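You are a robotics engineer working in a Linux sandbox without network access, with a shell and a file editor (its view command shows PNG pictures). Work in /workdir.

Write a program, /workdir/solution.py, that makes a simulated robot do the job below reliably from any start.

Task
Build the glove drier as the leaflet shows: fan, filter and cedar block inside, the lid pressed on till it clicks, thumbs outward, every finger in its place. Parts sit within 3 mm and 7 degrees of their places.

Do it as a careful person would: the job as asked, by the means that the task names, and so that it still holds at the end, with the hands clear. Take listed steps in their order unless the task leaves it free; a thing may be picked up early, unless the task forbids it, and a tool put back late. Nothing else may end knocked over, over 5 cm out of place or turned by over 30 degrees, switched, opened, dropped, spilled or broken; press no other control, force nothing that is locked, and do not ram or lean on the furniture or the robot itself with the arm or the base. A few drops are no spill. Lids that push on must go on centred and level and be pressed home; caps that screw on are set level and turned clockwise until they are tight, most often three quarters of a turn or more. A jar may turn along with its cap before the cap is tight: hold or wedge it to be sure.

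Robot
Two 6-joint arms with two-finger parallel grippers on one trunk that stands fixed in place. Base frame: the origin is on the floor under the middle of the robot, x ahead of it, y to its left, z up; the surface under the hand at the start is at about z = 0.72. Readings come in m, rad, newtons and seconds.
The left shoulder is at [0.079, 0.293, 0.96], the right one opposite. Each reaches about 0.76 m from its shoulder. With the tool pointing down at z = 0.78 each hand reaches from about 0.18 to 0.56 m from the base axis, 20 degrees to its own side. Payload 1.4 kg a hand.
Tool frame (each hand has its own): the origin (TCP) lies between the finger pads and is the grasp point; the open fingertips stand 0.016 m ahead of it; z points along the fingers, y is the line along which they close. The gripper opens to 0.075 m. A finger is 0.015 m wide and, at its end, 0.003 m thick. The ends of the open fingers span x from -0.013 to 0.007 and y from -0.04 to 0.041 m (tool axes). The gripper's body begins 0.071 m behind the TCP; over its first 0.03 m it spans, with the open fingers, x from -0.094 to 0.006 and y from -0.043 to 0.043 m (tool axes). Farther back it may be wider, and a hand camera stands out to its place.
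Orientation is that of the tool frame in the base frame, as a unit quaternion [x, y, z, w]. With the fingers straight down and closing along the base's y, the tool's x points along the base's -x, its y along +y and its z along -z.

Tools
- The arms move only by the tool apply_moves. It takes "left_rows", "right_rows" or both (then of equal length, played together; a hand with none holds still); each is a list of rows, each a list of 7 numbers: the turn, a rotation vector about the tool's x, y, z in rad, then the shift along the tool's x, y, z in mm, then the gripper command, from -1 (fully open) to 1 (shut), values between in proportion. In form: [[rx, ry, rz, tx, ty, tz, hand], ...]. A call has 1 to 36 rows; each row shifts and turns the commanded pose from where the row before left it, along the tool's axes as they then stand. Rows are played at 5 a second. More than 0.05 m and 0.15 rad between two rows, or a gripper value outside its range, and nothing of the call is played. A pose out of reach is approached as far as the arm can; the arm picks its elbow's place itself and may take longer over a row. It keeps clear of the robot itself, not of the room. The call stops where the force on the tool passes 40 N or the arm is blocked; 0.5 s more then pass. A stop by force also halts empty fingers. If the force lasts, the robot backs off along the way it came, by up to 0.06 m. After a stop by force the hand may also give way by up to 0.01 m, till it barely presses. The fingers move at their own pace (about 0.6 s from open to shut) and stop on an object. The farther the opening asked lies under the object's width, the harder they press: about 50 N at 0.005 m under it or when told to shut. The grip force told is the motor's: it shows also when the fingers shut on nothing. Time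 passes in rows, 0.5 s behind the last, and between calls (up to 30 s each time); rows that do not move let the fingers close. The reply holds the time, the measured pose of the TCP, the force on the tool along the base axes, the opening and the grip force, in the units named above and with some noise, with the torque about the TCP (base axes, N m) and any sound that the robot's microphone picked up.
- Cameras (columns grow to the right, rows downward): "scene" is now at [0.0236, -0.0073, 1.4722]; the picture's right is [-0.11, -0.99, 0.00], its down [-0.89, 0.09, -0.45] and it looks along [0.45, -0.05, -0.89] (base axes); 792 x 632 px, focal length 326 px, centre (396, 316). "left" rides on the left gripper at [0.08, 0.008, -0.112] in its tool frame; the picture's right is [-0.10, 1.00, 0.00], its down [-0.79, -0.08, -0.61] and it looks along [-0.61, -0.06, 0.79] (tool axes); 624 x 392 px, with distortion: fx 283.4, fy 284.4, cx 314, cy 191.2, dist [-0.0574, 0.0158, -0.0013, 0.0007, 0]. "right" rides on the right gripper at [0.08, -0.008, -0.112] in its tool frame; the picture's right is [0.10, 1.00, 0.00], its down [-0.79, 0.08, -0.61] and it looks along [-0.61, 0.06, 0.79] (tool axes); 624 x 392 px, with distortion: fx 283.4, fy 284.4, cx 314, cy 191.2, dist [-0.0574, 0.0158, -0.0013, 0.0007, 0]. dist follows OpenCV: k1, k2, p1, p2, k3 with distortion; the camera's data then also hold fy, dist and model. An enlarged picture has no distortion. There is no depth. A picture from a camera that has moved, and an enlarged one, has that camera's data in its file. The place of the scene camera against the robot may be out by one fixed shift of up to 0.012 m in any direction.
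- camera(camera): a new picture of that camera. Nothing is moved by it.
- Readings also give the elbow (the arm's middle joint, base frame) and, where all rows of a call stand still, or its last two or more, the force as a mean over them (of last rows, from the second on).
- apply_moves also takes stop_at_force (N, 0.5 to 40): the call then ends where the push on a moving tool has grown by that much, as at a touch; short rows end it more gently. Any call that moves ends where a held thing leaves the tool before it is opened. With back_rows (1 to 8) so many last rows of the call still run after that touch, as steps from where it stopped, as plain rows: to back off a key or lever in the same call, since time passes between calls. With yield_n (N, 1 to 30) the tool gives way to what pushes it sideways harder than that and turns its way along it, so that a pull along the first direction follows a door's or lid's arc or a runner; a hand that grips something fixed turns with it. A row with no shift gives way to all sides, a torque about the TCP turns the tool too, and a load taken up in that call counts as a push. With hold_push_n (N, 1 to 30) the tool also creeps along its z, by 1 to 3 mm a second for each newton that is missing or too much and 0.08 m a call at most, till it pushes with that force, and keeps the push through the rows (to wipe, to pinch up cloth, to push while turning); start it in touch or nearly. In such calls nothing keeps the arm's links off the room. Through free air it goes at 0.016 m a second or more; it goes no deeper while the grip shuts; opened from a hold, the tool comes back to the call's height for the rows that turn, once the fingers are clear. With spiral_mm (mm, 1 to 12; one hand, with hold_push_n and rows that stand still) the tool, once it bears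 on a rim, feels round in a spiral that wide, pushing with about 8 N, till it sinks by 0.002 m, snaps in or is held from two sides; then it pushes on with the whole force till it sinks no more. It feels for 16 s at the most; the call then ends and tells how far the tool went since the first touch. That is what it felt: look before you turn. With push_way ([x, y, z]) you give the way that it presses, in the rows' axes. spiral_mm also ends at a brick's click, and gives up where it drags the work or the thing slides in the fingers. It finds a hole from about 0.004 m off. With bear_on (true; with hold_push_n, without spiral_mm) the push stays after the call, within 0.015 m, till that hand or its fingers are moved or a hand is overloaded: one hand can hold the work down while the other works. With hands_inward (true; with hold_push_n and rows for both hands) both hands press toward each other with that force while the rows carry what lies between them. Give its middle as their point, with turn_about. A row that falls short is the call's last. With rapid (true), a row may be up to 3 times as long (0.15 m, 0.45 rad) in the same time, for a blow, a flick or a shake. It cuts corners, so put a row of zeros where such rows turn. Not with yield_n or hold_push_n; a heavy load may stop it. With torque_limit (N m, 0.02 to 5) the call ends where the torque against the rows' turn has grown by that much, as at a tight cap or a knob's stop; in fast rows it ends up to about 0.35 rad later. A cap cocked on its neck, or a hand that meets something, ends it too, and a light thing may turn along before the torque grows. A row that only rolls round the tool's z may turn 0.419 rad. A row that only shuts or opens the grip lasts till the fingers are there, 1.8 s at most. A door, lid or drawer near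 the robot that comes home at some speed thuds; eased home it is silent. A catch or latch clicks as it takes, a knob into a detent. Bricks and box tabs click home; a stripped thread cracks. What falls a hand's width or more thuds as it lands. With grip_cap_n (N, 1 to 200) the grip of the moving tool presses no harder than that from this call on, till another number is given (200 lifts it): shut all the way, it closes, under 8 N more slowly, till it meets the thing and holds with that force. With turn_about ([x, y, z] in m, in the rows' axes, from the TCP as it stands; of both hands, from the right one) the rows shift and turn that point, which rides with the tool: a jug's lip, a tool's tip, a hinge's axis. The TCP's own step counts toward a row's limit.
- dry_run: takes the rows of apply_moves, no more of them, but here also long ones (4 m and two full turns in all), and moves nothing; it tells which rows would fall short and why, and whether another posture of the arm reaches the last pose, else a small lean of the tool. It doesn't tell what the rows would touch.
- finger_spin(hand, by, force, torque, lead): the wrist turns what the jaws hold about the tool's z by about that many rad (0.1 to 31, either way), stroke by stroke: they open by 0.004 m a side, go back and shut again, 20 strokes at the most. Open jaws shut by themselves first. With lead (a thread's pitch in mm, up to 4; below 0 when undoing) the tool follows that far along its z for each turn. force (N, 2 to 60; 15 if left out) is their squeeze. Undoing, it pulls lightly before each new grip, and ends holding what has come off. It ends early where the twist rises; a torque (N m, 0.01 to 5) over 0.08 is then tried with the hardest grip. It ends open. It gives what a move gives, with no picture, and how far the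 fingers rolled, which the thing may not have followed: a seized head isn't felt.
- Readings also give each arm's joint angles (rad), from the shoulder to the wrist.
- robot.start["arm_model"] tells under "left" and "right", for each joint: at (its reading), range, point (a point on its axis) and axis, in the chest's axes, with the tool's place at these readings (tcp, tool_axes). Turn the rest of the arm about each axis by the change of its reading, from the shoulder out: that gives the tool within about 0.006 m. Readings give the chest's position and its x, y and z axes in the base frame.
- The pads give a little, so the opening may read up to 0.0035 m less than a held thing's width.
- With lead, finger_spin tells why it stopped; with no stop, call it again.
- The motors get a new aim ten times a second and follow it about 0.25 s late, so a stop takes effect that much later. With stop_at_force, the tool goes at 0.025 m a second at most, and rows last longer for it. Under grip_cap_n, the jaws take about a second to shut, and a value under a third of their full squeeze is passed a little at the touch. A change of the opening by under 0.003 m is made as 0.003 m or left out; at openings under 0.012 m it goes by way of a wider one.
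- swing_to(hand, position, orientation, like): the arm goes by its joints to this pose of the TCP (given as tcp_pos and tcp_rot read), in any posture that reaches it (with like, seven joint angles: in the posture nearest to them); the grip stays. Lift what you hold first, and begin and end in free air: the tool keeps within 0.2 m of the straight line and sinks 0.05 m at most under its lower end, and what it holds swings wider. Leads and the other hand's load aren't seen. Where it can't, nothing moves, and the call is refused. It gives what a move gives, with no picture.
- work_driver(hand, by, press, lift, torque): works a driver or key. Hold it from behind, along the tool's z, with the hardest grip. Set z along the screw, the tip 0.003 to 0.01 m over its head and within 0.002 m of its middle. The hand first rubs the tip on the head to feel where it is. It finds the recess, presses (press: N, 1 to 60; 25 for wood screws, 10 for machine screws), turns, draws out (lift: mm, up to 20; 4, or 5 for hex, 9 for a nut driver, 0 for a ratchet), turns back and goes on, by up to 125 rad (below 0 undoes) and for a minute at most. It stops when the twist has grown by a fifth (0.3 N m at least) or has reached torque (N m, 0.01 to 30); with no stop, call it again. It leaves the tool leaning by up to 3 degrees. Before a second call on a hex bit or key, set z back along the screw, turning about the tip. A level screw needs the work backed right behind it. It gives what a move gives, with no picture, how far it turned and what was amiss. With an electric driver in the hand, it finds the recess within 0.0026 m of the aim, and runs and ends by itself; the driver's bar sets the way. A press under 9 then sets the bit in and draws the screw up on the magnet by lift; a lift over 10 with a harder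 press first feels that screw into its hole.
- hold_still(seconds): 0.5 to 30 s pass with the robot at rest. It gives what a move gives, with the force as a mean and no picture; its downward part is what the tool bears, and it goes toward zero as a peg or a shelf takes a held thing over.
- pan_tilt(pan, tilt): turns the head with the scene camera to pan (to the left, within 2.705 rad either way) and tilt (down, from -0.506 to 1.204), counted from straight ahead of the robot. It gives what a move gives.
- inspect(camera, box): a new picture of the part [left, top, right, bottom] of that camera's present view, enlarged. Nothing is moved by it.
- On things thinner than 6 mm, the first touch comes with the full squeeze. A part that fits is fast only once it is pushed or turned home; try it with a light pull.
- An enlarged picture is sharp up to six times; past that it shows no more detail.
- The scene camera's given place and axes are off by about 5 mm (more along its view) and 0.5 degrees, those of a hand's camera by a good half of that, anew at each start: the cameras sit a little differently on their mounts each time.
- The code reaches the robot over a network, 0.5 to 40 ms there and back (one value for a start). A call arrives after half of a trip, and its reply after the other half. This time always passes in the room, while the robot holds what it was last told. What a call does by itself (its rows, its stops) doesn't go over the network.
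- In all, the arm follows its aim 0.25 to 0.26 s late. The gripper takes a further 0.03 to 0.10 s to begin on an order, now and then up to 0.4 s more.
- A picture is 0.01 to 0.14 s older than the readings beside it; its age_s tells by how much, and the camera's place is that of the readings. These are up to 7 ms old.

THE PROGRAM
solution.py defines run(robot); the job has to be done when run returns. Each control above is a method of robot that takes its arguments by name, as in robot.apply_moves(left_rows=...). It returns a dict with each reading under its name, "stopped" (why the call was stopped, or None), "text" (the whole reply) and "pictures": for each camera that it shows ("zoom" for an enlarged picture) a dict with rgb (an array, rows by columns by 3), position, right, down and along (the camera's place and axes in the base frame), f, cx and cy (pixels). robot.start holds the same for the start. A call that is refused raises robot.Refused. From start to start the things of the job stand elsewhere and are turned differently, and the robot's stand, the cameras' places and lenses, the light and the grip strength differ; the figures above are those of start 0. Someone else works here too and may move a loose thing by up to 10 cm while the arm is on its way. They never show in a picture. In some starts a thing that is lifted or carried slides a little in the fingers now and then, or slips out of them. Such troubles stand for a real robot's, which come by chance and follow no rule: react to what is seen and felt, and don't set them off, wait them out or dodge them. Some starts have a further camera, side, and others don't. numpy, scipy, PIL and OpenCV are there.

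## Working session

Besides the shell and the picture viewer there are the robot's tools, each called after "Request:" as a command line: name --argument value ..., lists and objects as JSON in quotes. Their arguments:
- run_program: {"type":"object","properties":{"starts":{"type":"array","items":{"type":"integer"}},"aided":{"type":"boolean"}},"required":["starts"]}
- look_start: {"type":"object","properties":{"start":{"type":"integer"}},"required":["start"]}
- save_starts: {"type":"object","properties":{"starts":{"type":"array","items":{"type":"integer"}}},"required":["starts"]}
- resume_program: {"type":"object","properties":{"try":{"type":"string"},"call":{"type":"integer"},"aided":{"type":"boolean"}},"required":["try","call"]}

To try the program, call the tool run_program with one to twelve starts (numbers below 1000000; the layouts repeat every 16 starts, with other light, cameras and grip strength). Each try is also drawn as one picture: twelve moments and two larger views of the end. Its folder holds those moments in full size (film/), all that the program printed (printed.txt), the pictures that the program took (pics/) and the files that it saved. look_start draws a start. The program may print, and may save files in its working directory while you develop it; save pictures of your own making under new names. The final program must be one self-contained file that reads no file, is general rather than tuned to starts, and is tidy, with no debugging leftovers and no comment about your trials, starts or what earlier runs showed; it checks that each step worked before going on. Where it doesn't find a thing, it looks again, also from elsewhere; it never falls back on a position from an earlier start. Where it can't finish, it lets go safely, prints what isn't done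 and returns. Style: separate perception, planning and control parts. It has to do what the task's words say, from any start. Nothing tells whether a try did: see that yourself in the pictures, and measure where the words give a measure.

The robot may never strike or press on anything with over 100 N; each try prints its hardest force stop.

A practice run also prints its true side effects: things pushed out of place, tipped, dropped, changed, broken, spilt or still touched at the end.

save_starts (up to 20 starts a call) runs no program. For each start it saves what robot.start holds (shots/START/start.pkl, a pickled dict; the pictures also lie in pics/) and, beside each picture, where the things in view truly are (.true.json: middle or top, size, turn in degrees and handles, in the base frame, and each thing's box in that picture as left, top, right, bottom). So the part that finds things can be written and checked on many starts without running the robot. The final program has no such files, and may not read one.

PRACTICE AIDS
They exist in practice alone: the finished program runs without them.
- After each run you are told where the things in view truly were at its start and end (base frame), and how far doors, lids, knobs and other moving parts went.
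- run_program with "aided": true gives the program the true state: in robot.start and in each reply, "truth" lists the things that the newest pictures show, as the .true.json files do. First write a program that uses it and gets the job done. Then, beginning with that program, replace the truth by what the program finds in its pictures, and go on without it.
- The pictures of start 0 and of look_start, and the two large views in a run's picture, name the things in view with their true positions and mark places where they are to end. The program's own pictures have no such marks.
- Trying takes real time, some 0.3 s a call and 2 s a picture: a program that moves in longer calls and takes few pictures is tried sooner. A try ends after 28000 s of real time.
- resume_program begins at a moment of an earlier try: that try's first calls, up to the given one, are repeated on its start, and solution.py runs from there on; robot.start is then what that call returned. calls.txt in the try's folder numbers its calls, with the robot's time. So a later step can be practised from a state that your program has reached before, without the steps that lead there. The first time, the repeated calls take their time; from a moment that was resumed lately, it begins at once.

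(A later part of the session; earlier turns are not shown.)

```bash
cd /workdir && cat src/a_geometry.py src/b_models.py | head -c 29000
```

```text
import itertools

import cv2
import numpy as np
from scipy.optimize import least_squares
from scipy.spatial import ConvexHull, HalfspaceIntersection
from scipy.spatial.transform import Rotation

MM = 1e-3
DEG = np.pi / 180
X, Y, Z = np.eye(3)


class Trouble(Exception):
    """A step did not work out; the message says what was seen or felt."""


def note(*what):
    """Progress report."""
    print(*what)


# ======================================================================================
# Geometry: rigid poses and convex solids
# ======================================================================================

def norm(v):
    return np.sqrt((np.asarray(v, float) ** 2).sum(-1))


def unit(v):
    return np.asarray(v, float) / np.maximum(norm(v), 1e-12)[..., None]


def rot(vector):
    return cv2.Rodrigues(np.asarray(vector, float))[0]


def rotvec(R):
    return Rotation.from_matrix(R).as_rotvec()


def pose(R=None, p=(0, 0, 0)):
    T = np.eye(4)
    T[:3, 3] = p
    if R is not None:
        T[:3, :3] = R
    return T


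def shift(x, y, z):
    return pose(None, (x, y, z))


def turn(axis, angle):
    return pose(rot(np.asarray(axis) * angle))


def inv(T):
    return pose(T[:3, :3].T, -T[:3, :3].T @ T[:3, 3])


def rigid(T):
    """T with the rounding errors taken out of its rotation."""
    R = T[:3, :3]
    return pose(1.5 * R - .5 * R @ R.T @ R, T[:3, 3])


def carry(T, points):
    return np.asarray(points) @ T[:3, :3].T + T[:3, 3]


def moved(T, by):
    """T shifted along the axes of its parent frame."""
    return pose(T[:3, :3], T[:3, 3] + by)


def twisted(T, x):
    """T shifted by x[:3] and turned by x[3:], both in its own axes."""
    return T @ pose(rot(x[3:]), x[:3])


def twist(A, B):
    """The inverse of twisted: what takes A to B."""
    D = inv(A) @ B
    return np.r_[D[:3, 3], rotvec(D[:3, :3])]


def blend(A, B, t):
    return twisted(A, twist(A, B) * t)


def angle_between(a, b):
    return np.arccos(np.clip(unit(a) @ unit(b), -1, 1))


def aligning(a, b):
    """The least rotation that takes direction a to direction b."""
    axis = np.cross(a, b)
    if norm(axis) < 1e-9:
        axis = np.cross(a, X if abs(unit(a)[0]) < .9 else Y)
    return rot(unit(axis) * angle_between(a, b))


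def yaw_of(T):
    return np.arctan2(T[1, 0] - T[0, 1], T[0, 0] + T[1, 1])


def hull_faces(points):
    """Planes (normal, offset) of the convex hull, and its edges as (start, end, face, face)."""
    hull = ConvexHull(points)
    planes, face_of = [], []
    for equation in hull.equations:
        same = np.flatnonzero(np.abs(np.reshape(planes, (-1, 4)) - equation).max(1) < 1e-6)
        face_of.append(same[0] if len(same) else len(planes))
        if not len(same):
            planes.append(equation)
    edges = [(*points[np.delete(hull.simplices[i], k)], face_of[i], face_of[j])
             for i, around in enumerate(hull.neighbors) for k, j in enumerate(around)
             if i < j and face_of[i] != face_of[j]]
    return np.array(planes), edges


class Solid:
    """The convex hull of points given in mm, with edges rounded by `radius` mm.

    `traced` solids lend their edges to pose fitting; `paint` is a flat mark with no bulk.
    """

    def __init__(self, points, colour, radius=0., traced=True, paint=False):
        points = np.array(points, float) * MM
        self.colour, self.radius, self.traced, self.paint = np.array(colour, float), radius * MM, traced, paint
        self.planes, self.edges = hull_faces(points)
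        self.corners = points[ConvexHull(points).vertices]
        self.normals = self.planes[:, :3]
        if radius:
            core = HalfspaceIntersection(self.planes + [0, 0, 0, self.radius], self.corners.mean(0))
            planes, self.edges = hull_faces(np.unique(core.intersections.round(10), axis=0))
            self.normals = planes[:, :3]


def box(x, y, z):
    """Corners of a box; a single number stands for a range from minus to plus that."""
    return np.array(list(itertools.product(*[(-r, r) if np.isscalar(r) else r for r in (x, y, z)])), float)


def lathe(profile, at=(0, 0), sides=24):
    """Points of a body turned about a vertical axis, from (radius, height) pairs."""
    angles = (np.arange(sides) + .5) * 2 * np.pi / sides
    grow = 2 / (1 + np.cos(np.pi / sides))
    return np.array([(at[0] + r * grow * np.cos(a), at[1] + r * grow * np.sin(a), z)
                     for r, z in profile for a in angles])


def slab(outline, x):
    """Points of an outline in (y, z), drawn out along x."""
    return np.array([(side, y, z) for side in ((-x, x) if np.isscalar(x) else x) for y, z in outline], float)


class Shape:
    """A union of convex solids, with points along its edges and over its skin."""

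    def __init__(self, solids, step=1.5 * MM):
        self.solids = solids
        self.bulk = [s for s in solids if not s.paint]
        self.planes = np.vstack([s.planes for s in solids])
        self.starts = np.cumsum([0] + [len(s.planes) for s in solids[:-1]])
        self.owner = np.repeat(np.arange(len(solids)), [len(s.planes) for s in solids])
        self.colours = np.array([s.colour for s in solids])
        self.corners = np.vstack([s.corners for s in solids])
        self.low, self.high = self.corners.min(0), self.corners.max(0)
        self.centre = (self.low + self.high) / 2
        self.reach = norm(self.corners - self.centre).max()
        self._sample_edges(step)
        self._skins = {}

    def _sample_edges(self, step):
        rows = [np.zeros((0, 14))]
        for index, solid in enumerate(self.solids):
            for a, b, f, g in solid.edges if solid.traced else ():
                length = norm(b - a)
                count = int(np.clip(round(length / step), 1, 120))
                if length > .2 * MM:
                    along = a + (b - a) * (np.arange(count)[:, None] + .5) / count
                    rest = np.r_[(b - a) / length, solid.normals[f], solid.normals[g], solid.radius, index]
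                    rows.append(np.c_[along, np.tile(rest, (count, 1))])
        rows = np.vstack(rows)
        points, normals, radius, index = rows[:, :3], rows[:, 6:12].reshape(-1, 2, 3), rows[:, 12], rows[:, 13].astype(int)
        bare = np.zeros((len(rows), 2), bool)
        for k in (0, 1):
            inward = -unit(normals[:, 1 - k] - normals[:, k] * (normals[:, 0] * normals[:, 1]).sum(1)[:, None])
            depth = self.depths(points + normals[:, k] * (radius[:, None] + .05 * MM) + inward * .2 * MM)
            depth[np.arange(len(rows)), index] = 1
            depth[:, [s.paint for s in self.solids]] = 1
            bare[:, k] = depth.min(1) > 0
        keep = bare.any(1)
        self.edge_points, self.edge_ways, self.edge_normals = points[keep], rows[keep, 3:6], normals[keep]
        self.edge_radius, self.edge_solid, self.edge_bare = radius[keep], index[keep], bare[keep]

    def depths(self, points):
        """For each point and solid, a lower bound of the distance (negative inside)."""
        return np.maximum.reduceat(points @ self.planes[:, :3].T + self.planes[:, 3], self.starts, axis=1)

    def distance(self, points):
        return self.depths(points).min(1)

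    def cast(self, origin, ways, skip):
        """Where rays first meet a solid other than `skip`: distance, solid and face normal."""
        height = (self.planes[:, :3] @ origin + self.planes[:, 3]).astype(np.float32)
        slope = (ways @ self.planes[:, :3].T).astype(np.float32)
        with np.errstate(divide="ignore", invalid="ignore"):
            t = -height / slope
        entry = np.where(slope < 0, t, np.float32(-9))
        enter = np.maximum.reduceat(entry, self.starts, axis=1)
        leave = np.minimum.reduceat(np.where(slope < 0, np.float32(9), t), self.starts, axis=1)
        enter[~((enter < leave) & (enter > 0)) | (skip[:, None] == np.arange(len(self.solids)))] = np.inf
        solid = enter.argmin(1)
        face = np.where(self.owner == solid[:, None], entry, -np.inf).argmax(1)
        return enter.min(1), solid, self.planes[face, :3]

    def skin(self, spacing):
        """Points about `spacing` apart that cover the surface, corners included."""
        if spacing not in self._skins:
            points = []
            for solid in self.bulk:
                for a, b, c in solid.corners[ConvexHull(solid.corners).simplices]:
                    n = int(np.ceil(max(norm(b - a), norm(c - a), norm(c - b)) / spacing * 1.5))
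                    i, j = np.triu_indices(n + 1)
                    points.append(a + np.outer(i / n, b - a) + np.outer(1 - j / n, c - a))
            points = np.vstack(points)
            points = points[self.distance(points) > -.3 * MM]
            points = points[np.argsort(-norm(points - self.centre))]
            self._skins[spacing] = points[np.unique(np.floor(points / spacing), axis=0, return_index=True)[1]]
        return self._skins[spacing]


class Frame:
    """A pose that hangs from a parent frame; with a shape, it is a body of the scene."""

    def __init__(self, local=None, parent=None, shape=None, name=""):
        self.local = np.eye(4) if local is None else local
        self.parent, self.shape, self.name = parent, shape, name

    @property
    def T(self):
        return self.local if self.parent is None else self.parent.T @ self.local

    @T.setter
    def T(self, T):
        self.local = rigid(T if self.parent is None else inv(self.parent.T) @ T)

    @property
    def middle(self):
        return carry(self.T, self.shape.centre)

    def hang_from(self, parent):
        T = self.T
        self.parent = parent
        self.T = T

    def hangs_from(self, other):
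        return self is other or (self.parent is not None and self.parent.hangs_from(other))

    def copy(self):
        """A free-standing snapshot of this frame."""
        return Frame(self.T, None, self.shape, self.name)
# ======================================================================================
# Models: the parts, their surroundings and the gripper (sizes in mm)
# ======================================================================================

WHITE, GREY, BLACK = (228, 228, 226), (175, 175, 178), (46, 46, 48)
WOOD, FELT = (192, 164, 117), (75, 99, 80)
MAT_THICKNESS = 9 * MM
OPEN = 75 * MM


def peg(radius, low, high, at=(0, 0)):
    return lathe([(radius, low), (radius, high - 1), (radius - 1, high)], at, 16)


def spigot(x, y, low, high, at=(0, 0)):
    return np.r_[box(x, y, (low, high - 1.2)), box(x - 1.2, y - 1.2, (high - 1.2, high))] + (*at, 0)


def mat_shape():
    solids = [Solid(box((-230.3, 110), 440.3, (-9, -.1)), WOOD), Solid(box((-226.2, 105.8), 436.2, (-1, 0)), FELT)]
    for side in (1, -1):
        solids += [Solid(peg(4, 0, 10, (55, side * y)), WOOD) for y in range(195, 400, 50)]
        solids.append(Solid(spigot(8.6, 14.6, 0, 12.2, (-45, side * 300)), WOOD))
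    solids += [Solid(box((-165, -125), (y - 3, y + 3), (0, 8.2)), WOOD) for y in (-362.4, -378)]
    return Shape(solids, 3 * MM)


def base_shape():
    solids = [Solid(box(51, 136, (0, 8)), WHITE, traced=False), Solid(lathe([(19, 8), (19, 12.2)], sides=32), BLACK),
              Solid(peg(2.6, 12.2, 34.3), (120, 120, 120))]
    for s in (1, -1):
        solids += [Solid(box((s * 50.8, s * 55), 140, (0, 46)), WHITE, .6),
                   Solid(box(55, (s * 135.8, s * 140), (0, 46)), WHITE, .6),
                   Solid(box(18.5, (88 + s * 25.6, 88 + s * 28.5), (8, 16)), WHITE)]
        for t in (1, -1):
            solids += [Solid(box((t * 15.6, t * 18.5), (88 + s * 12.2, 88 + s * 25.6), (8, 16)), WHITE),
                       Solid(box((t * 43, t * 50.8), (-80 + s * 4.3, -80 + s * 8.5), (8, 35.3)), WHITE)]
    return Shape(solids, 2 * MM)


def lid_shape():
    solids = [Solid(box(55, 140, (0, 4)), GREY, .6), Solid(box(50.5, 135.5, (-7, 0)), GREY, traced=False),
              Solid(lathe([(14, 4), (14, 22.4), (12.2, 24.2)], sides=32), WHITE)]
    for y in (72, -72):
        solids += [Solid(spigot(9, 15, 4, 22, (0, y)), (150, 150, 153)),
                   Solid(box(4.9, (y - 10.9, y + 10.9), (21, 22.05)), BLACK, paint=True)]
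    return Shape(solids, 2 * MM)


def wrist_shape():
    return Shape([Solid(box(15, 22, (0, 40.2)), BLACK, 4.7), Solid(spigot(9, 15, 40.2, 58), (66, 66, 68))])


def palm_shape():
    foot = box(14, 21.8, (0, 5.4))
    solids = [Solid(np.r_[foot, box(14, 48, (31, 61))], WHITE, .6),
              Solid(np.r_[foot, box(14, (21.8, 75.2), (29.7, 37))], WHITE, .6),
              Solid(peg(4.4, 37, 54, (0, 64.2)), WHITE)]
    return Shape(solids + [Solid(peg(4.4, 61, 78, (0, y)), WHITE) for y in (-36, -12, 12, 36)])


def filter_shape():
    mesh = [Solid(box(46.9, (s * 3, s * 4.05), (3.6, 26.4)), (205, 205, 208), paint=True) for s in (1, -1)]
    return Shape([Solid(box(50.5, 4, (0, 30)), (45, 125, 200), .5)] + mesh)


def fan_shape():
    return Shape([Solid(lathe([(28, 0), (28, 24)], sides=48), BLACK),
                  Solid(lathe([(22, 23), (22, 24.05)], sides=32), (22, 22, 22), paint=True)])


def tube_shape(radius, height, colour):
    dome = [(radius * np.cos(a), height - radius * (1 - np.sin(a))) for a in np.radians([0, 18, 36, 54, 72, 86])]
    rings = [Solid(lathe([(radius + .05, z - .5), (radius + .05, z + .5)]), (25, 25, 25), paint=True)
             for z in np.arange(25, height - radius, 9)]
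    return Shape([Solid(lathe([(radius, 0)] + dome), colour)] + rings)


def finger_shape(side):
    """A finger in the tool's axes, with its pad at y = 0."""
    def cut(z, back, front, inner, outer):
        return box((back, front), (side * inner, side * outer), (z, z))

    tip, waist, root = cut(15.4, -5.7, 6.5, 0, 2.8), cut(-12, -29, 7.4, .8, 7.1), cut(-54, -62, 8.8, 2.7, 23)
    heel = np.r_[root, cut(-66, -90, 8, 2.7, 24), cut(-49, -90, -62, 2.7, 22), cut(-38, -60, -50, 2.7, 17)]
    return Shape([Solid(np.r_[tip, waist], BLACK), Solid(np.r_[waist, root], BLACK), Solid(heel, BLACK, traced=False)], MM)


def block(x, y, z, colour=BLACK):
    """A box that only hides things or stands in the way."""
    return Shape([Solid(box(x, y, z), colour, traced=False)])


FINGERS = [finger_shape(1), finger_shape(-1)]
GRIPPER = Shape([Solid(points, BLACK, traced=False) for points in (
    box((-94, 8), 45, (-92, -66)), lathe([(31, -170), (31, -92)], (-44, 0), 12), box((-96, -70), 20, (-122, -92)))])
CAMERA_MOUNT = Shape([Solid(np.r_[box((66, 104), 24, (-136, -98)), box((-20, 0), 14, (-135, -110))], BLACK, traced=False)])
CAMERA = Shape([Solid(points, BLACK, traced=False) for points in (
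    box(13, 13, (-26, -1)), np.r_[box(6, 5, 5) + (0, 0, -13), box(6, 5, 5) + (0, 83, 51)])])
LIMBS = {1: block(45, 45, (0, 300)), 2: block((-45, 285), 45, (-20, 105)), 3: block(42, 42, (-110, 30))}
PLATE = Shape([Solid(box((-300, 154), 407, (885, 893)), (70, 70, 70))])
TRUNK = Shape([Solid(box((-300, 157), 412, (865, 897)), BLACK, traced=False),
               Solid(box((-300, 140), 407, (0, 850)), BLACK, traced=False)])


class Grasp:
    """Where the tool stands in a part's axes, how wide the part is there and what speaks against it."""

    def __init__(self, T, width, cost):
        self.T, self.width, self.cost = T, width, cost


FINGERTIP = box((-5.7, 6.5), 0, (15.4, 15.4))


def grasps_across(axis, width, spots, angles, cost=0., down=-Z, bite=None):
    """Grasps that close along `axis` on the spots, coming in at the given angles from the direction `down`.

    With `bite`, the fingers take hold by their very tips, which go only so far past the spot in that direction.
    """
    grasps = []
    for spot, angle, sign in itertools.product(spots, angles, (1, -1)):
        y, z = axis * sign, rot(axis * angle * DEG) @ down
        R, tcp = np.c_[np.cross(y, z), y, z], np.array(spot, float)
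        if bite is not None:
            tcp -= z * 10
            tcp += down * (bite - ((tcp - spot + FINGERTIP @ R.T) @ down).max())
        grasps.append(Grasp(pose(R, tcp * MM), width * MM, cost))
    return grasps


def grasps_on_corners(axis, width, middle, corners, cost, bite):
    """Fingertip grasps from all round the corners of a box's section, which are given from its middle."""
    return [grasp for corner in corners
            for grasp in grasps_across(axis, width, [np.add(middle, corner)], leans(55, 5), cost, -unit(np.sign(corner)), bite)]


def leans(most, step=7.5):
    return np.arange(-most, most + 1, step)


class Kind:
    """A sort of part.

    `order` turns about its z leave it as it was. It can rest with any of `ups` pointing upward.
    Its `makeshifts` are further grasps for when it is lying down or hard to get at.
    Over the last `sinks` mm it is guided into its seat, where it is pushed with the first of the `forces` that will do.
    """

    def __init__(self, name, shape, hue, order, ups, grasps=(), makeshifts=(), sinks=0, forces=(5, 10), squeeze=200):
        self.name, self.shape, self.hue, self.ups = name, shape, hue, ups
        self.grasps, self.all_grasps = grasps, [*grasps, *makeshifts]
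        self.sinks, self.forces, self.push, self.squeeze = sinks * MM, forces, forces[0], squeeze
        self.round, self.large = order > 4, shape.reach > .1
        self.symmetries = np.array([turn(Z, 2 * np.pi * k / order) for k in range(order)])

    def off_rest(self, up):
        """The angle between a direction in the part's axes and the nearest that is upward when it rests."""
        if self.round:
            up = np.array([norm(up[:2]), 0, up[2]])
        return min(angle_between(up, sign * rest) for rest in self.ups for sign in (1, -1))

    def resting(self, up, yaw, place):
        """The pose with `up` upward, in which the part's middle is over `place` and it rests at that height."""
        R = rot(Z * yaw) @ aligning(up, Z)
        low = (self.shape.corners @ R.T)[:, 2].min()
        return pose(R, np.r_[place[:2] - (R @ self.shape.centre)[:2], place[2] - low])


def tube_kind(name, radius, height, hue, colour):
    grasps = [grasp for depth, cost in ((radius + 10, 0), (radius + 5, .4))
              for grasp in grasps_across(Y, 2 * radius, [(0, 0, height - depth)], np.arange(0, 91, 7.5), cost)]
    lying = grasps_across(Y, 2 * radius, [(0, 0, height - radius - 9)], leans(60), .5, -X, radius - 2)
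    lying += grasps_across(Y, 2 * radius, [(0, 0, height / 2), (0, 0, 12)], leans(60, 15), 1.5, -X, radius - 2)
    return Kind(name, tube_shape(radius, height, colour), hue, 24, [Z, X], grasps, lying, 17, (0, 2, 6))


BASE = Kind("base", base_shape(), "white", 1, [Z])
CEDAR = Kind("cedar block", Shape([Solid(box(15, 25, (0, 24)), (180, 88, 55), 1.2)]), "rust", 2, [Z, X, Y],
             grasps_across(X, 30, [(0, 0, 20)], leans(67.5)) + grasps_across(Y, 50, [(0, 0, 25.5)], leans(67.5), .3),
             grasps_across(X, 30, [(0, 0, 24)], leans(60), 2, bite=10) + grasps_across(Y, 50, [(0, 0, 24)], leans(60), 2, bite=9)
             + grasps_on_corners(X, 30, 12 * Z, [(0, 25, 12), (0, 25, -12)], 3, 15)
             + grasps_on_corners(Y, 50, 12 * Z, [(15, 0, 12), (15, 0, -12)], 3, 15)
             + grasps_on_corners(Z, 24, 12 * Z, [(15, 25, 0), (15, -25, 0)], 3, 15),
             8)
FILTER = Kind("filter", filter_shape(), "blue", 2, [Z, Y, X],
              grasps_across(Y, 8, [(0, 0, 26)], leans(60)),
              grasps_across(Y, 8, [(22, 0, 30), (40, 0, 30)], leans(60), 4, bite=14)
              + grasps_across(Y, 8, [(50, 0, 15)], leans(45, 15), 4, -X, 20)
              + grasps_across(Z, 30, [(x, 0, 15) for x in (-30, 0, 30)], leans(52.5), 2, -Y, 2.8),
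              38)
FAN = Kind("fan", fan_shape(), "black", 24, [Z, X],
           grasps_across(Y, 56, [(0, 0, 20)], np.arange(0, 68, 7.5)),
           grasps_across(Y, 56, [(0, 0, 24)], np.arange(0, 61, 5), 1.5, bite=10)
           + grasps_across(Y, 56, [(0, 0, 12)], leans(30, 15), 2, -X, 7)
           + grasps_across(Z, 24, [(28, 0, 12)], leans(45, 15), 2, -X, 14),
           22, squeeze=25)
LID = Kind("lid", lid_shape(), "white", 2, [Z],
           [grasp for k in range(12) for grasp in grasps_across(rot(Z * k * 15 * DEG) @ Y, 28, [(0, 0, 22.5)], leans(30))],
           (), 6, (30,))
WRIST_TUBE = Kind("wrist tube", wrist_shape(), "black", 2, [Z, X, Y],
                  grasps_across(X, 30, [(0, 0, 32)], leans(67.5)) + grasps_across(Y, 44, [(0, 0, 32)], leans(67.5), .1),
                  grasps_across(X, 18, [(0, 0, 58)], leans(60), 2, bite=13)
                  + grasps_across(Y, 30, [(0, 0, 58)], leans(60), 2, bite=13)
                  + grasps_across(Y, 44, [(0, 0, 26)], leans(60, 15), 1, -X, 7)
                  + grasps_across(X, 30, [(0, 0, 26)], leans(60, 15), 1, -Y, 5),
                  18, (8, 16, 27))
PALM = Kind("palm", palm_shape(), "white", 1, [Z, X, -X],
            grasps_across(X, 28, [(0, 0, 53)], leans(67.5)),
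            grasps_across(X, 28, [(0, -30, 61), (0, 30, 61)], leans(60), 3, bite=20)
            + grasps_across(Y, 32.8, [(0, 0, 78)], leans(45), 2, bite=13)
            + [grasp for up in (X, -X)
               for grasp in grasps_across(Y, 32.8, [(0, 0, 71)], leans(60), 2, -up, 8)
               + grasps_across(Y, 32.8, [(0, 0, 75)], leans(45, 5), 4, -up, 4.5)
               + grasps_across(Z, 61, [30.5 * Z + 14 * up], leans(45), 3, -up, 10.5)],
            18, (8, 16, 27))
THUMB = tube_kind("thumb", 9, 48, "rust", (235, 120, 40))
LITTLE = tube_kind("little finger", 7.5, 50, "yellow", (232, 200, 50))
MEDIUM = tube_kind("medium finger", 8, 64, "teal", (35, 160, 160))
LONG = tube_kind("long finger", 8, 75, "purple", (125, 70, 175))


class Part(Frame):
    def __init__(self, kind, T):
        super().__init__(T, None, kind.shape, kind.name)
        self.kind = kind
        self.doubtful = False

    def keep_spin(self, before):
        """Take back a round part's turn about its own axis since it stood at `before`: no picture tells it."""
        if self.kind.round:
            self.local = pose(aligning(before[:3, 2], self.local[:3, 2]) @ before[:3, :3], self.local[:3, 3])


class Seat:
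    """A place in the drier for one part of a kind, given in the axes of the part that holds it."""

    def __init__(self, name, kind, holder=None, at=(0, 0, 0), yaw=0):
        self.name, self.kind, self.holder = name, kind, holder
        self.local = pose(rot(Z * yaw), np.array(at) * MM)
        self.part, self.presses, self.clicked = None, 0, False

    @property
    def T(self):
        return (self.holder.part or self.holder).T @ self.local

    @property
    def base(self):
        return self.holder.base if self.holder else self.part

    def symmetry_of(self, part):
        """The turn of the seat that brings it nearest to how a part stands."""
        return max(self.kind.symmetries, key=lambda S: np.trace(inv(self.T @ S) @ part.T))

    def misfit(self, part):
        """How far a part is beside the seat, how far above it, and by what angle it is off."""
        D = inv(self.T @ self.symmetry_of(part)) @ part.T
        return norm(D[:2, 3]), D[2, 3], angle_between(D[:3, 2], Z) if self.kind.round else norm(rotvec(D[:3, :3]))

    def guides(self, part):
        """Whether a part is far enough in to need no more than a push."""
        aside, gap, angle = self.misfit(part)
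        return part.kind is self.kind and aside < 2.5 * MM and angle < 5 * DEG and -3 * MM < gap < self.kind.sinks * .6


def leaflet_steps():
    """The base's seat, and the other seats in the leaflet's order; a hand's fingers go in shortest first."""
    base = Seat("base", BASE)
    lid = Seat("lid", LID, base, (0, 0, 47))
    steps = [Seat("cedar block", CEDAR, base, (0, 88, 8)), Seat("filter", FILTER, base, (0, -80, 8)),
             Seat("fan", FAN, base, (0, 0, 12.2)), lid]
    wrists = {"left": Seat("left wrist tube", WRIST_TUBE, lid, (0, 72, 4)),
              "right": Seat("right wrist tube", WRIST_TUBE, lid, (0, -72, 4), np.pi)}
    palms = {side: Seat(f"{side} palm", PALM, wrist, (0, 0, 40.2)) for side, wrist in wrists.items()}
    fingers = [("thumb", THUMB, 64.2, 38.5), ("little finger", LITTLE, -36, 61.6), ("ring finger", MEDIUM, -12, 61.6),
               ("index finger", MEDIUM, 36, 61.6), ("middle finger", LONG, 12, 61.6)]
    steps += [*wrists.values(), *palms.values()]
    steps += [Seat(f"{side} {name}", kind, palm, (0, y, z)) for side, palm in palms.items() for name, kind, y, z in fingers]
    return base, steps
```

```bash
cd /workdir && cat src/f_planning.py
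```

```text
# ======================================================================================
# Planning: grasps, regrasps and paths
# ======================================================================================

def hand_points():
    """Points over the fingers and the gripper's body, which finger each rides on, and the berth each needs."""
    points, rides = [np.r_[GRIPPER.skin(15 * MM), CAMERA_MOUNT.skin(12 * MM)]], [0]
    for side, finger in zip((1, -1), FINGERS):
        fine, coarse = finger.skin(3 * MM), finger.skin(8 * MM)
        points.append(np.r_[fine[fine[:, 2] > -15 * MM], coarse[coarse[:, 2] <= -15 * MM]])
        rides.append(side)
    rides, points = np.repeat(rides, [len(p) for p in points]), np.vstack(points)
    return points, rides, .055 * (12 * MM - points[:, 2])


HAND_POINTS, HAND_RIDES, HAND_BERTH = hand_points()
EXTREMES = np.unique((HAND_POINTS @ np.r_[box(1, .3, (.2, 3)), box(1, 1, (-1, .3)), box(.2, 1, (.1, 1))].T).argmax(0))
HAND_EXTREMES, EXTREME_RIDES = np.c_[HAND_POINTS[EXTREMES], np.ones(len(EXTREMES))], HAND_RIDES[EXTREMES]
LIMB_BALLS = [(1, np.linspace((0, 0, .16), (0, 0, UPPER_ARM), 3), .06),
              (2, np.linspace((0, 0, .03), (FOREARM[0], 0, FOREARM[1]), 7), .055),
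              (3, np.linspace((0, 0, 0), (0, 0, -WRIST), 3), .05),
              (3, np.linspace((.03, 0, -.02), (.06, 0, -WRIST), 3), .048)]


class Obstacles:
    """Bodies to keep clear of, as a flat list of solids."""

    def __init__(self, bodies):
        self.planes, corners = [], []
        for body in bodies:
            T = body.T
            for solid in body.shape.bulk:
                self.planes.append(solid.planes @ inv(T))
                corners.append(carry(T, solid.corners))
        self.low, self.high = np.array([c.min(0) for c in corners]), np.array([c.max(0) for c in corners])

    def gaps(self, points, berth, enough):
        """The room that points of shape (poses, n, 3) have beyond their berth, for each pose, up to `enough`."""
        berth = np.broadcast_to(berth, points.shape[:2]).ravel()
        flat, gaps = points.reshape(-1, 3), np.full(len(berth), enough)
        low, high = flat - (berth + enough)[:, None], flat + (berth + enough)[:, None]
        for k in np.flatnonzero(((self.low < high.max(0)) & (self.high > low.min(0))).all(1)):
            near = np.flatnonzero(low[:, 2] < self.high[k, 2])
            near = near[((low[near] < self.high[k]) & (high[near] > self.low[k])).all(1)]
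            depth = (flat[near] @ self.planes[k][:, :3].T + self.planes[k][:, 3]).max(1)
            gaps[near] = np.minimum(gaps[near], depth - berth[near])
        return gaps.reshape(points.shape[:2]).min(1)

    def arm_gaps(self, arm, q, opening, enough, load=None):
        """The room left round an arm, and the points of its `load` in the tool's axes, at postures (n, 6)."""
        def placed(T, points):
            return points @ T[:, :3, :3].transpose(0, 2, 1) + T[:, None, :3, 3]

        frames = arm.model.frames(q)
        sets = [(frames[link], balls, radius) for link, balls, radius in LIMB_BALLS]
        sets.append((frames[6], HAND_POINTS + np.outer(HAND_RIDES, Y) * opening / 2, HAND_BERTH))
        if load is not None:
            sets.append((frames[6], load, 0.))
        return np.min([self.gaps(placed(T, points), berth, enough) for T, points, berth in sets], 0)


def backed_off(tool, way, distance):
    """Tool poses moved back along the fingers (way 0) or straight up (way 1)."""
    T = tool.copy()
    T[..., :3, 3] += (Z if way else -tool[..., :3, 2]) * distance
    return T


def likeness(tools, other):
    """1 for poses that are the same as another, falling to 0 at about 40 mm or 30 degrees from it."""
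    return np.maximum(1 - norm(tools[..., :3, 3] - other[:3, 3]) / .04 - norm(norm(tools[..., :3, :3] - other[:3, :3])) / .8, 0)


def near_trunk(arm, q):
    """Whether, at any of these postures, the robot may refuse to bring its hand so close to itself."""
    return q[:, 2].max() > 2.3 or Obstacles([Frame(shape=TRUNK)]).arm_gaps(arm, q, OPEN, .1).min() < 40 * MM


class Visit:
    """How an arm holds a part at one place, and how it comes and goes there with open fingers.

    The tool comes in turned from the grasp by `skew`, and the part is left to settle between the shutting
    fingers. The `blockers` are loose parts that have to be taken out of its way first.
    """

    STAND_OFF = 45 * MM

    def __init__(self, arm, symmetry, grasp, opening, way, skew=np.eye(4), blockers=()):
        self.arm, self.symmetry, self.grasp, self.opening, self.way = arm, symmetry, grasp, opening, way
        self.skew, self.blockers, self.allowed = skew, blockers, False


class Station:
    """A pose at which a part is taken up or set down, with a cost for each arm, symmetry and grasp.

    The costs start from the postures alone; `examine` adds what the obstacles have to say.
    """

    SKEWS = [(0, 0), (10, 0), (-10, 0), (0, 14), (0, -14), (12, 15), (12, -15), (-12, 15), (-12, -15)]

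    def __init__(self, planner, T, rise, push=0., toll=0., askew=False):
        self.kind, self.grasps, self.arms, self.obstacles = planner.kind, planner.grasps, planner.arms, planner.obstacles
        self.T, self.rise, self.visits, self.movable = T, rise, {}, planner.movable
        self.itself = Obstacles([Frame(T, None, self.kind.shape)])
        angles = np.array(self.SKEWS if askew else self.SKEWS[:1]) * DEG
        self.skews = np.array([shift(0, 0, 8 * MM) @ pose(rot([x, 0, z])) @ shift(0, 0, -8 * MM) for x, z in angles])
        tools = (T @ self.kind.symmetries)[:, None, None] @ planner.holds @ self.skews[:, None]
        self.tools = tools.reshape(-1, len(self.grasps), 4, 4)
        lean = np.arccos(np.clip(-self.tools[..., 2, 2], -1, 1))
        lever = norm((self.tools[..., :3, 3] - self.tools[..., :3, :3] @ (.044, 0, .22) - T[:3, 3])[..., :2])
        cost = (lean / (50 * DEG)) ** 2 + (lever / .1) ** 2 * push / 28 + toll + [grasp.cost / 2 for grasp in self.grasps]
        cost += np.tile(norm(angles) / (4 * DEG), len(self.kind.symmetries))[:, None] * (1 + planner.widths / .1)
        clear = self._roughly_clear(planner)
        self.costs = np.full((len(self.arms), *cost.shape), np.inf)
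        for costs, arm in zip(self.costs, self.arms):
            costs[clear] = cost[clear] + self._posture_costs(arm, self.tools[clear], 1 if push else .5)
        self.best = self.costs.min(1)

    def _roughly_clear(self, planner):
        """At which of the tool's poses the outermost points of the hand meet nothing."""
        hand = self.tools @ HAND_EXTREMES.T + self.tools[..., 1:2] * np.outer(planner.widths / 2, EXTREME_RIDES)[:, None]
        hand = hand[..., :3, :].swapaxes(-1, -2)
        clear = hand[..., 2].min(-1) > planner.world.mat.T[2, 3] - MAT_THICKNESS
        if clear.any():
            clear[clear] = self.obstacles.gaps(hand[clear], HAND_BERTH[EXTREMES], MM) > 0
        return clear

    def _posture_costs(self, arm, tools, care):
        """Postures near a joint's end cost more; so do a stretched or folded elbow and poses that have failed."""
        q = np.array([arm.model.readings(backed_off(tools, 1, height)) for height in (0, self.rise)])
        room, stretch = joint_room(q).min(0), np.maximum(1.5 - q[..., 2].min(0), 0)
        cost = 2 * (np.maximum(.3 - room, 0) / .25) ** 2 + care * (stretch / .4) ** 2 + 2 * np.maximum(q[0, ..., 2] - 2.3, 0)
        cost = cost + 1.5 * sum(likeness(tools, failed) for failed in arm.failures)
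        return np.where(room > .05, cost, np.inf)

    def examine(self, a, g):
        """The visit for this arm and grasp; None if looking at it has changed its cost."""
        s = self.costs[a, :, g].argmin()
        if (a, s, g) not in self.visits:
            self.costs[a, s, g] += self._find_visit(a, s, g)
        elif self._allowed(self.visits[a, s, g], self.tools[s, g]):
            return self.visits[a, s, g]
        else:
            self.costs[a, s, g] = np.inf
            self.costs[a] += .5 * likeness(self.tools, self.tools[s, g])
        self.best[a] = self.costs[a].min(0)
        return None

    def best_visit(self, most=np.inf):
        """The cheapest visit that stands examination, if that costs less than `most`."""
        while self.best.min() < most:
            visit = self.examine(*np.unravel_index(self.best.argmin(), self.best.shape))
            if visit:
                return visit
        return None

    def _find_visit(self, a, s, g):
        """Choose the way in and the opening of the fingers; gives the cost of the room and the view that they leave."""
        arm, grasp, tool = self.arms[a], self.grasps[g], self.tools[s, g]
        ample, least = 6 * MM, np.inf
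        lifted = arm.model.readings(np.array([backed_off(tool, 1, self.rise * k) for k in (0, .5, 1)]))
        spare = self.obstacles.arm_gaps(arm, lifted, grasp.width, ample).min()
        for way, play in itertools.product((0, 1), (9 * MM, 5 * MM, 2.5 * MM)) if spare > 0 else ():
            handicap, opening = .15 * way + (9 * MM - play) * 60, min(grasp.width + 2 * play, OPEN)
            if handicap >= least:
                continue
            q = arm.model.readings(np.array([backed_off(tool, way, Visit.STAND_OFF * k) for k in (0, .2, .45, .7, 1)]))
            if joint_room(q).min() > .03 and self.itself.arm_gaps(arm, q, opening, ample).min() > -1 * MM:
                gap = min(spare, self.obstacles.arm_gaps(arm, q, opening, ample).min())
                blockers = [part for part, bulk in self.movable.items()
                            if gap > 0 and bulk.arm_gaps(arm, np.r_[q, lifted], opening, ample).min() < MM]
                cost = handicap + 2 * (1 - gap / ample) ** 2 + 2 * REGRASP_TOLL * len(blockers)
                cost += self._blindness(arm, backed_off(tool, way, 28 * MM)) if gap > 0 else np.inf
                if cost < least:
                    least, (symmetry, skew) = cost, divmod(s, len(self.skews))
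                    self.visits[a, s, g] = Visit(arm, self.kind.symmetries[symmetry], grasp, opening, way, self.skews[skew], blockers)
        return least

    def _blindness(self, arm, tool):
        """A cost for other things hiding the part from the hand's camera, and for that looking too flat or too steeply."""
        eye, shape = tool @ arm.eye.local, self.kind.shape
        targets = carry(self.T, shape.centre + box(1, 1, 1) * (shape.high - shape.low) * .35)
        rays = np.linspace(eye[:3, 3], targets, 30, axis=1)[:, 2:-2]
        hidden = (self.obstacles.gaps(rays, 0., MM) < 0).mean()
        slant, askance = angle_between(eye[:3, 2], -Z) / DEG, np.arccos(abs(eye[:3, 2] @ self.T[:3, 2])) / DEG
        return 5 * hidden ** 3 + (max(slant - 50, 0) / 25) ** 2 + (max(32 - askance, 0) / 30) ** 2 * self.kind.round

    def _allowed(self, visit, tool):
        """Ask the robot, once, whether it will come this close to its own body."""
        if not visit.allowed:
            arm, poses = visit.arm, [tool, backed_off(tool, visit.way, visit.STAND_OFF), backed_off(tool, 1, self.rise)]
            visit.allowed = all(arm.allows(nudged(arm, q, -6 * MM * X)[None])
                                for q in arm.model.readings(np.array(poses)) if near_trunk(arm, q[None]))
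        return visit.allowed


REGRASP_TOLL = 3.


def cheapest_chain(best, stopovers):
    """The cost and the links (station, hold, station) of the best way from station 0 to station 1.

    `best` has the cost of each hold, that is of each arm with each grasp, at each station.
    """
    holding, sources, history, totals = best[0], np.zeros(best.shape[1], int), [], []
    for count in range(max(stopovers) + 1):
        arrival = holding + best
        history.append((sources, arrival.argmin(1)))
        totals.append(arrival[1].min() if count in stopovers else np.inf)
        departure = arrival.min(1)[:, None] + REGRASP_TOLL + best
        departure[:2] = np.inf
        holding, sources = departure.min(0), departure.argmin(0)
    links, station = [], 1
    for sources, holds in history[np.argmin(totals)::-1]:
        links.insert(0, (sources[holds[station]], holds[station], station))
        station = links[0][0]
    return min(totals), links


def cheapest_route(stations, stopovers, most=np.inf):
    """The cost and the first leg (visit, next station, visit there) of the best way from station 0 to station 1."""
    best, shape = np.array([station.best.ravel() for station in stations]), stations[0].best.shape
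    while True:
        cost, links = cheapest_chain(best, stopovers)
        if cost >= most:
            return np.inf, None
        visits = []
        for source, hold, target in links:
            for n in (source, target):
                visits.append(stations[n].examine(*np.unravel_index(hold, shape)))
                best[n] = stations[n].best.ravel()
        if all(visits):
            return cost, (visits[0], stations[links[0][2]], visits[1])


def free_spots(world, part, count=5, shun=()):
    """Places on the mat, well apart and away from the parts to `shun`, with the most room round them."""
    spots = carry(world.mat.T, grid((.16, .02), (.38, .02), 0, 0, 0, 0)[:, :3] + (-.06, 0, 0))
    spots = spots[np.abs(carry(inv(world.mat.T), spots)[:, 0] + .06) < .17 - part.shape.reach]
    spots = spots[spots[:, 0] > .28]
    things = [body for body in world.in_the_way(but=part) if body not in (world.mat, world.table)]
    room = Obstacles(things).gaps(spots[:, None] + np.outer([8, 50, 150], Z) * MM, 0., .12)
    fittings = np.vstack([s.corners for s in world.mat.shape.solids[2:]])
    room = np.minimum(room, norm(spots[:, None] - carry(world.mat.T, fittings)).min(1) + 15 * MM)
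    room -= np.abs(spots[:, 0] - .33) * .1
    for other in shun:
        room[norm(spots - other.middle) < .19 + part.shape.reach] = 0
    chosen = []
    while len(chosen) < count and room.max() > min(part.shape.reach, 24 * MM):
        chosen.append(spots[room.argmax()])
        room[norm(spots - chosen[-1]) < .09] = 0
    return chosen


class Planner:
    """Ways to move one part with some arms and grasps, counting on the `movable` parts being taken out of the way.

    A leg is (the visit that takes it up, the pose on the mat where it is set down or None for its seat, the visit there).
    `ghosts` are further bodies to keep clear of.
    """

    def __init__(self, world, part, arms, grasps, movable=(), ghosts=()):
        self.world, self.part, self.kind, self.arms, self.grasps = world, part, part.kind, arms, grasps
        self.holds, self.widths = np.array([grasp.T for grasp in grasps]), np.array([grasp.width for grasp in grasps])
        self.movable = {other: Obstacles([other]) for other in movable}
        self.obstacles = Obstacles([body for body in world.in_the_way(but=part) if body not in movable] + list(ghosts))

    def start(self):
        return Station(self, self.part.T, 25 * MM, askew=self.grasps is self.kind.all_grasps)

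    def _stopovers(self, shun=()):
        """Poses on the mat at which the part may be set down to be taken up another way."""
        kind, stations = self.kind, []
        for spot, up in itertools.product(free_spots(self.world, self.part, shun=shun), kind.ups):
            upright = up[2] == 1
            for yaw in np.arange(0, 2 * np.pi / (len(kind.symmetries) if upright else 1), 30 * DEG):
                T = kind.resting(up, yaw, spot)
                skin = carry(moved(T, 3 * MM * Z), kind.shape.skin(5 * MM))
                if self.obstacles.gaps(skin[None], np.minimum(8 * MM, skin[:, 2] - spot[2] - MM), MM)[0] > 0:
                    stations.append(Station(self, T, 20 * MM, toll=0 if upright else 1))
        return stations

    def _goal(self, seat):
        return Station(self, seat.T, self.kind.sinks + 15 * MM, self.kind.push)

    def transfer(self, seat, shun=()):
        """The cost of getting the part into a seat, and the first leg of that.

        With parts to `shun`, the first leg only takes it to a place on the mat away from these.
        """
        ends = [self.start(), self._goal(seat)]
        cost, leg = (np.inf, None) if shun else cheapest_route(ends, [0], REGRASP_TOLL + 3)
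        if not leg and all(station.best_visit() for station in ends):
            cost, leg = cheapest_route(ends + self._stopovers(shun), range(bool(shun), 4))
        return cost, leg and (leg[0], None if leg[1] is ends[1] else leg[1].T, leg[2])

    def release(self, seat=None):
        """The rest of a leg for a part that is held: into the seat if that can be, else onto the mat."""
        visit = seat and self._goal(seat).best_visit(6)
        if visit:
            return None, visit
        stations = [station for station in self._stopovers() if station.best_visit(20)]
        if not stations:
            raise Trouble(f"there is nowhere to put the {self.part.name} as it is held")
        station = min(stations, key=lambda station: station.best.min())
        return station.T, station.best_visit()


def plan_view(world, arms, spot, beside):
    """An arm and a posture from which its camera sees a spot well, from another side than the points `beside` do."""
    ways = np.array([rot(Z * bearing) @ rot(Y * slant) @ Z for bearing in np.arange(0, 360, 20) * DEG
                     for slant in np.array([8, 22, 36, 50]) * DEG])
    eyes = np.array([pose(aligning(Z, -way) @ rot(Z * roll) @ rot(-X * 14 * DEG), spot + way * distance) for way in ways
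                     for distance in (.24, .3) for roll in np.arange(0, 360, 30) * DEG])
    ways = unit(eyes[:, :3, 3] - spot)
    parallax = np.arccos(np.clip((ways @ unit(beside - spot).T).max(1), -1, 1))
    obstacles, choices = Obstacles(world.in_the_way()), []
    for arm in arms:
        postures = arm.model.readings(eyes @ inv(arm.eye.local))
        room = joint_room(postures)
        costs = np.maximum(40 * DEG - parallax, 0) * 3 + 3 * np.abs(.87 - ways[:, 2]) + np.maximum(.3 - room, 0) * 2
        choices += [(costs[k], arm, postures[k], eyes[k, :3, 3]) for k in np.flatnonzero(room > .06)]
    for _, arm, q, eye in sorted(choices, key=lambda choice: choice[0]):
        targets = spot + box(.02, .02, (.01, .01))
        distances, _, _ = cast_rays(eye, unit(targets - eye), [body for body in world.bodies() if body.shape.reach > .1])
        if (distances > norm(targets - eye)).all() and arm.model.pose(q)[2, 3] > world.mat.T[2, 3] + .11:
            if obstacles.arm_gaps(arm, q[None], OPEN, .03)[0] > .02 and (not near_trunk(arm, q[None]) or arm.allows(q[None])):
                return arm, q
    raise Trouble("no hand can look there")


def nudged(arm, q, by):
    """A posture near q that moves the tool by about that much, keeping its attitude as far as it can."""
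    goal, weight = moved(tool_pose(q, arm.side), by), np.r_[1, 1, 1, .08, .08, .08]
    for _ in range(8):
        T = tool_pose(q, arm.side)
        miss = np.r_[goal[:3, 3] - T[:3, 3], rotvec(goal[:3, :3] @ T[:3, :3].T)] * weight
        J = jacobian(q, arm.side) * weight[:, None]
        q = q + np.linalg.solve(J.T @ J + .002 * np.eye(6), J.T @ miss)
        q = np.clip(q, JOINT_RANGE[:, 0] + [.1, .1, .6, .1, .3, .1], JOINT_RANGE[:, 1] - [.1, .1, .2, .1, .3, .1])
    return q


def timed(arm, corners, speed=1.):
    """One posture for each row along a chain of postures, with a soft start and stop."""
    dense = np.vstack([np.linspace(a, b, 12, endpoint=False) for a, b in zip(corners, corners[1:])] + [corners[-1]])
    tools = tool_pose(dense, arm.side)
    swing = norm(np.diff(tools[:, :3, :3], axis=0).reshape(-1, 9)) / np.sqrt(2)
    effort = np.max([np.abs(np.diff(dense, axis=0)).max(1) / .11, norm(np.diff(tools[:, :3, 3], axis=0)) / .035,
                     swing / .11], 0)
    clock = np.r_[0, np.cumsum(effort / speed + 1e-9)]
    ticks = np.linspace(0, clock[-1], int(clock[-1]) + 2)
    rows = np.array([np.interp(ticks, clock, joint) for joint in dense.T]).T
    rows = np.vstack([rows[:1], rows, rows[-1:], rows[-1:]])
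    return (rows[:-2] + rows[1:-1] + rows[2:]) / 3


def plan_path(arm, goal, obstacles, opening, load=None):
    """Postures, one for each row, that take the arm to the goal posture well clear of everything."""
    start, ample = arm.q, 22 * MM
    ends = arm.model.pose(np.array([start, goal]))[:, :3, 3]
    end_gaps = obstacles.arm_gaps(arm, np.array([start, goal]), opening, ample, load)

    def chains():
        yield [start, goal]
        for rise, inward in itertools.product((.0, .03, .06, .1, .15, .2), (0, .07)):
            top = max(ends[:, 2].min() + rise, min(ends[:, 2].max(), ends[:, 2].min() + .08) + rise / 2)
            yield [start] + [nudged(arm, q, (-inward * (p[0] > .3), 0, max(top - p[2], rise / 3)))
                             for q, p in zip((start, goal), ends)] + [goal]
        random = np.random.default_rng(0)
        for _ in range(60):
            yield [start] + [nudged(arm, q, random.normal((0, 0, .08), .06))
                             for q in (start, (start + goal) / 2, goal)] + [goal]

    least, best = np.inf, None
    for tries, chain in enumerate(chains()):
        path = timed(arm, chain)
        dense = np.linspace(np.vstack([start, path[:-1]]), path, 2, endpoint=False, axis=1).reshape(-1, 6)
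        away = norm(arm.model.pose(dense)[:, None, :3, 3] - ends)
        wanted = np.minimum((end_gaps - 2 * MM + .25 * away).min(1), ample)
        gaps = obstacles.arm_gaps(arm, dense, opening, ample, load)
        lack = (wanted - gaps).max() if (gaps > np.minimum(wanted, 2 * MM)).all() else np.inf
        if lack < least and (not near_trunk(arm, path) or arm.allows(path[::-len(path) // 30][::-1])):
            least, best = lack, path
        if least < (1 if tries < 13 else 8) * MM:
            break
    if best is None:
        raise Trouble(f"no clear way for the {arm.name} arm")
    return best
```

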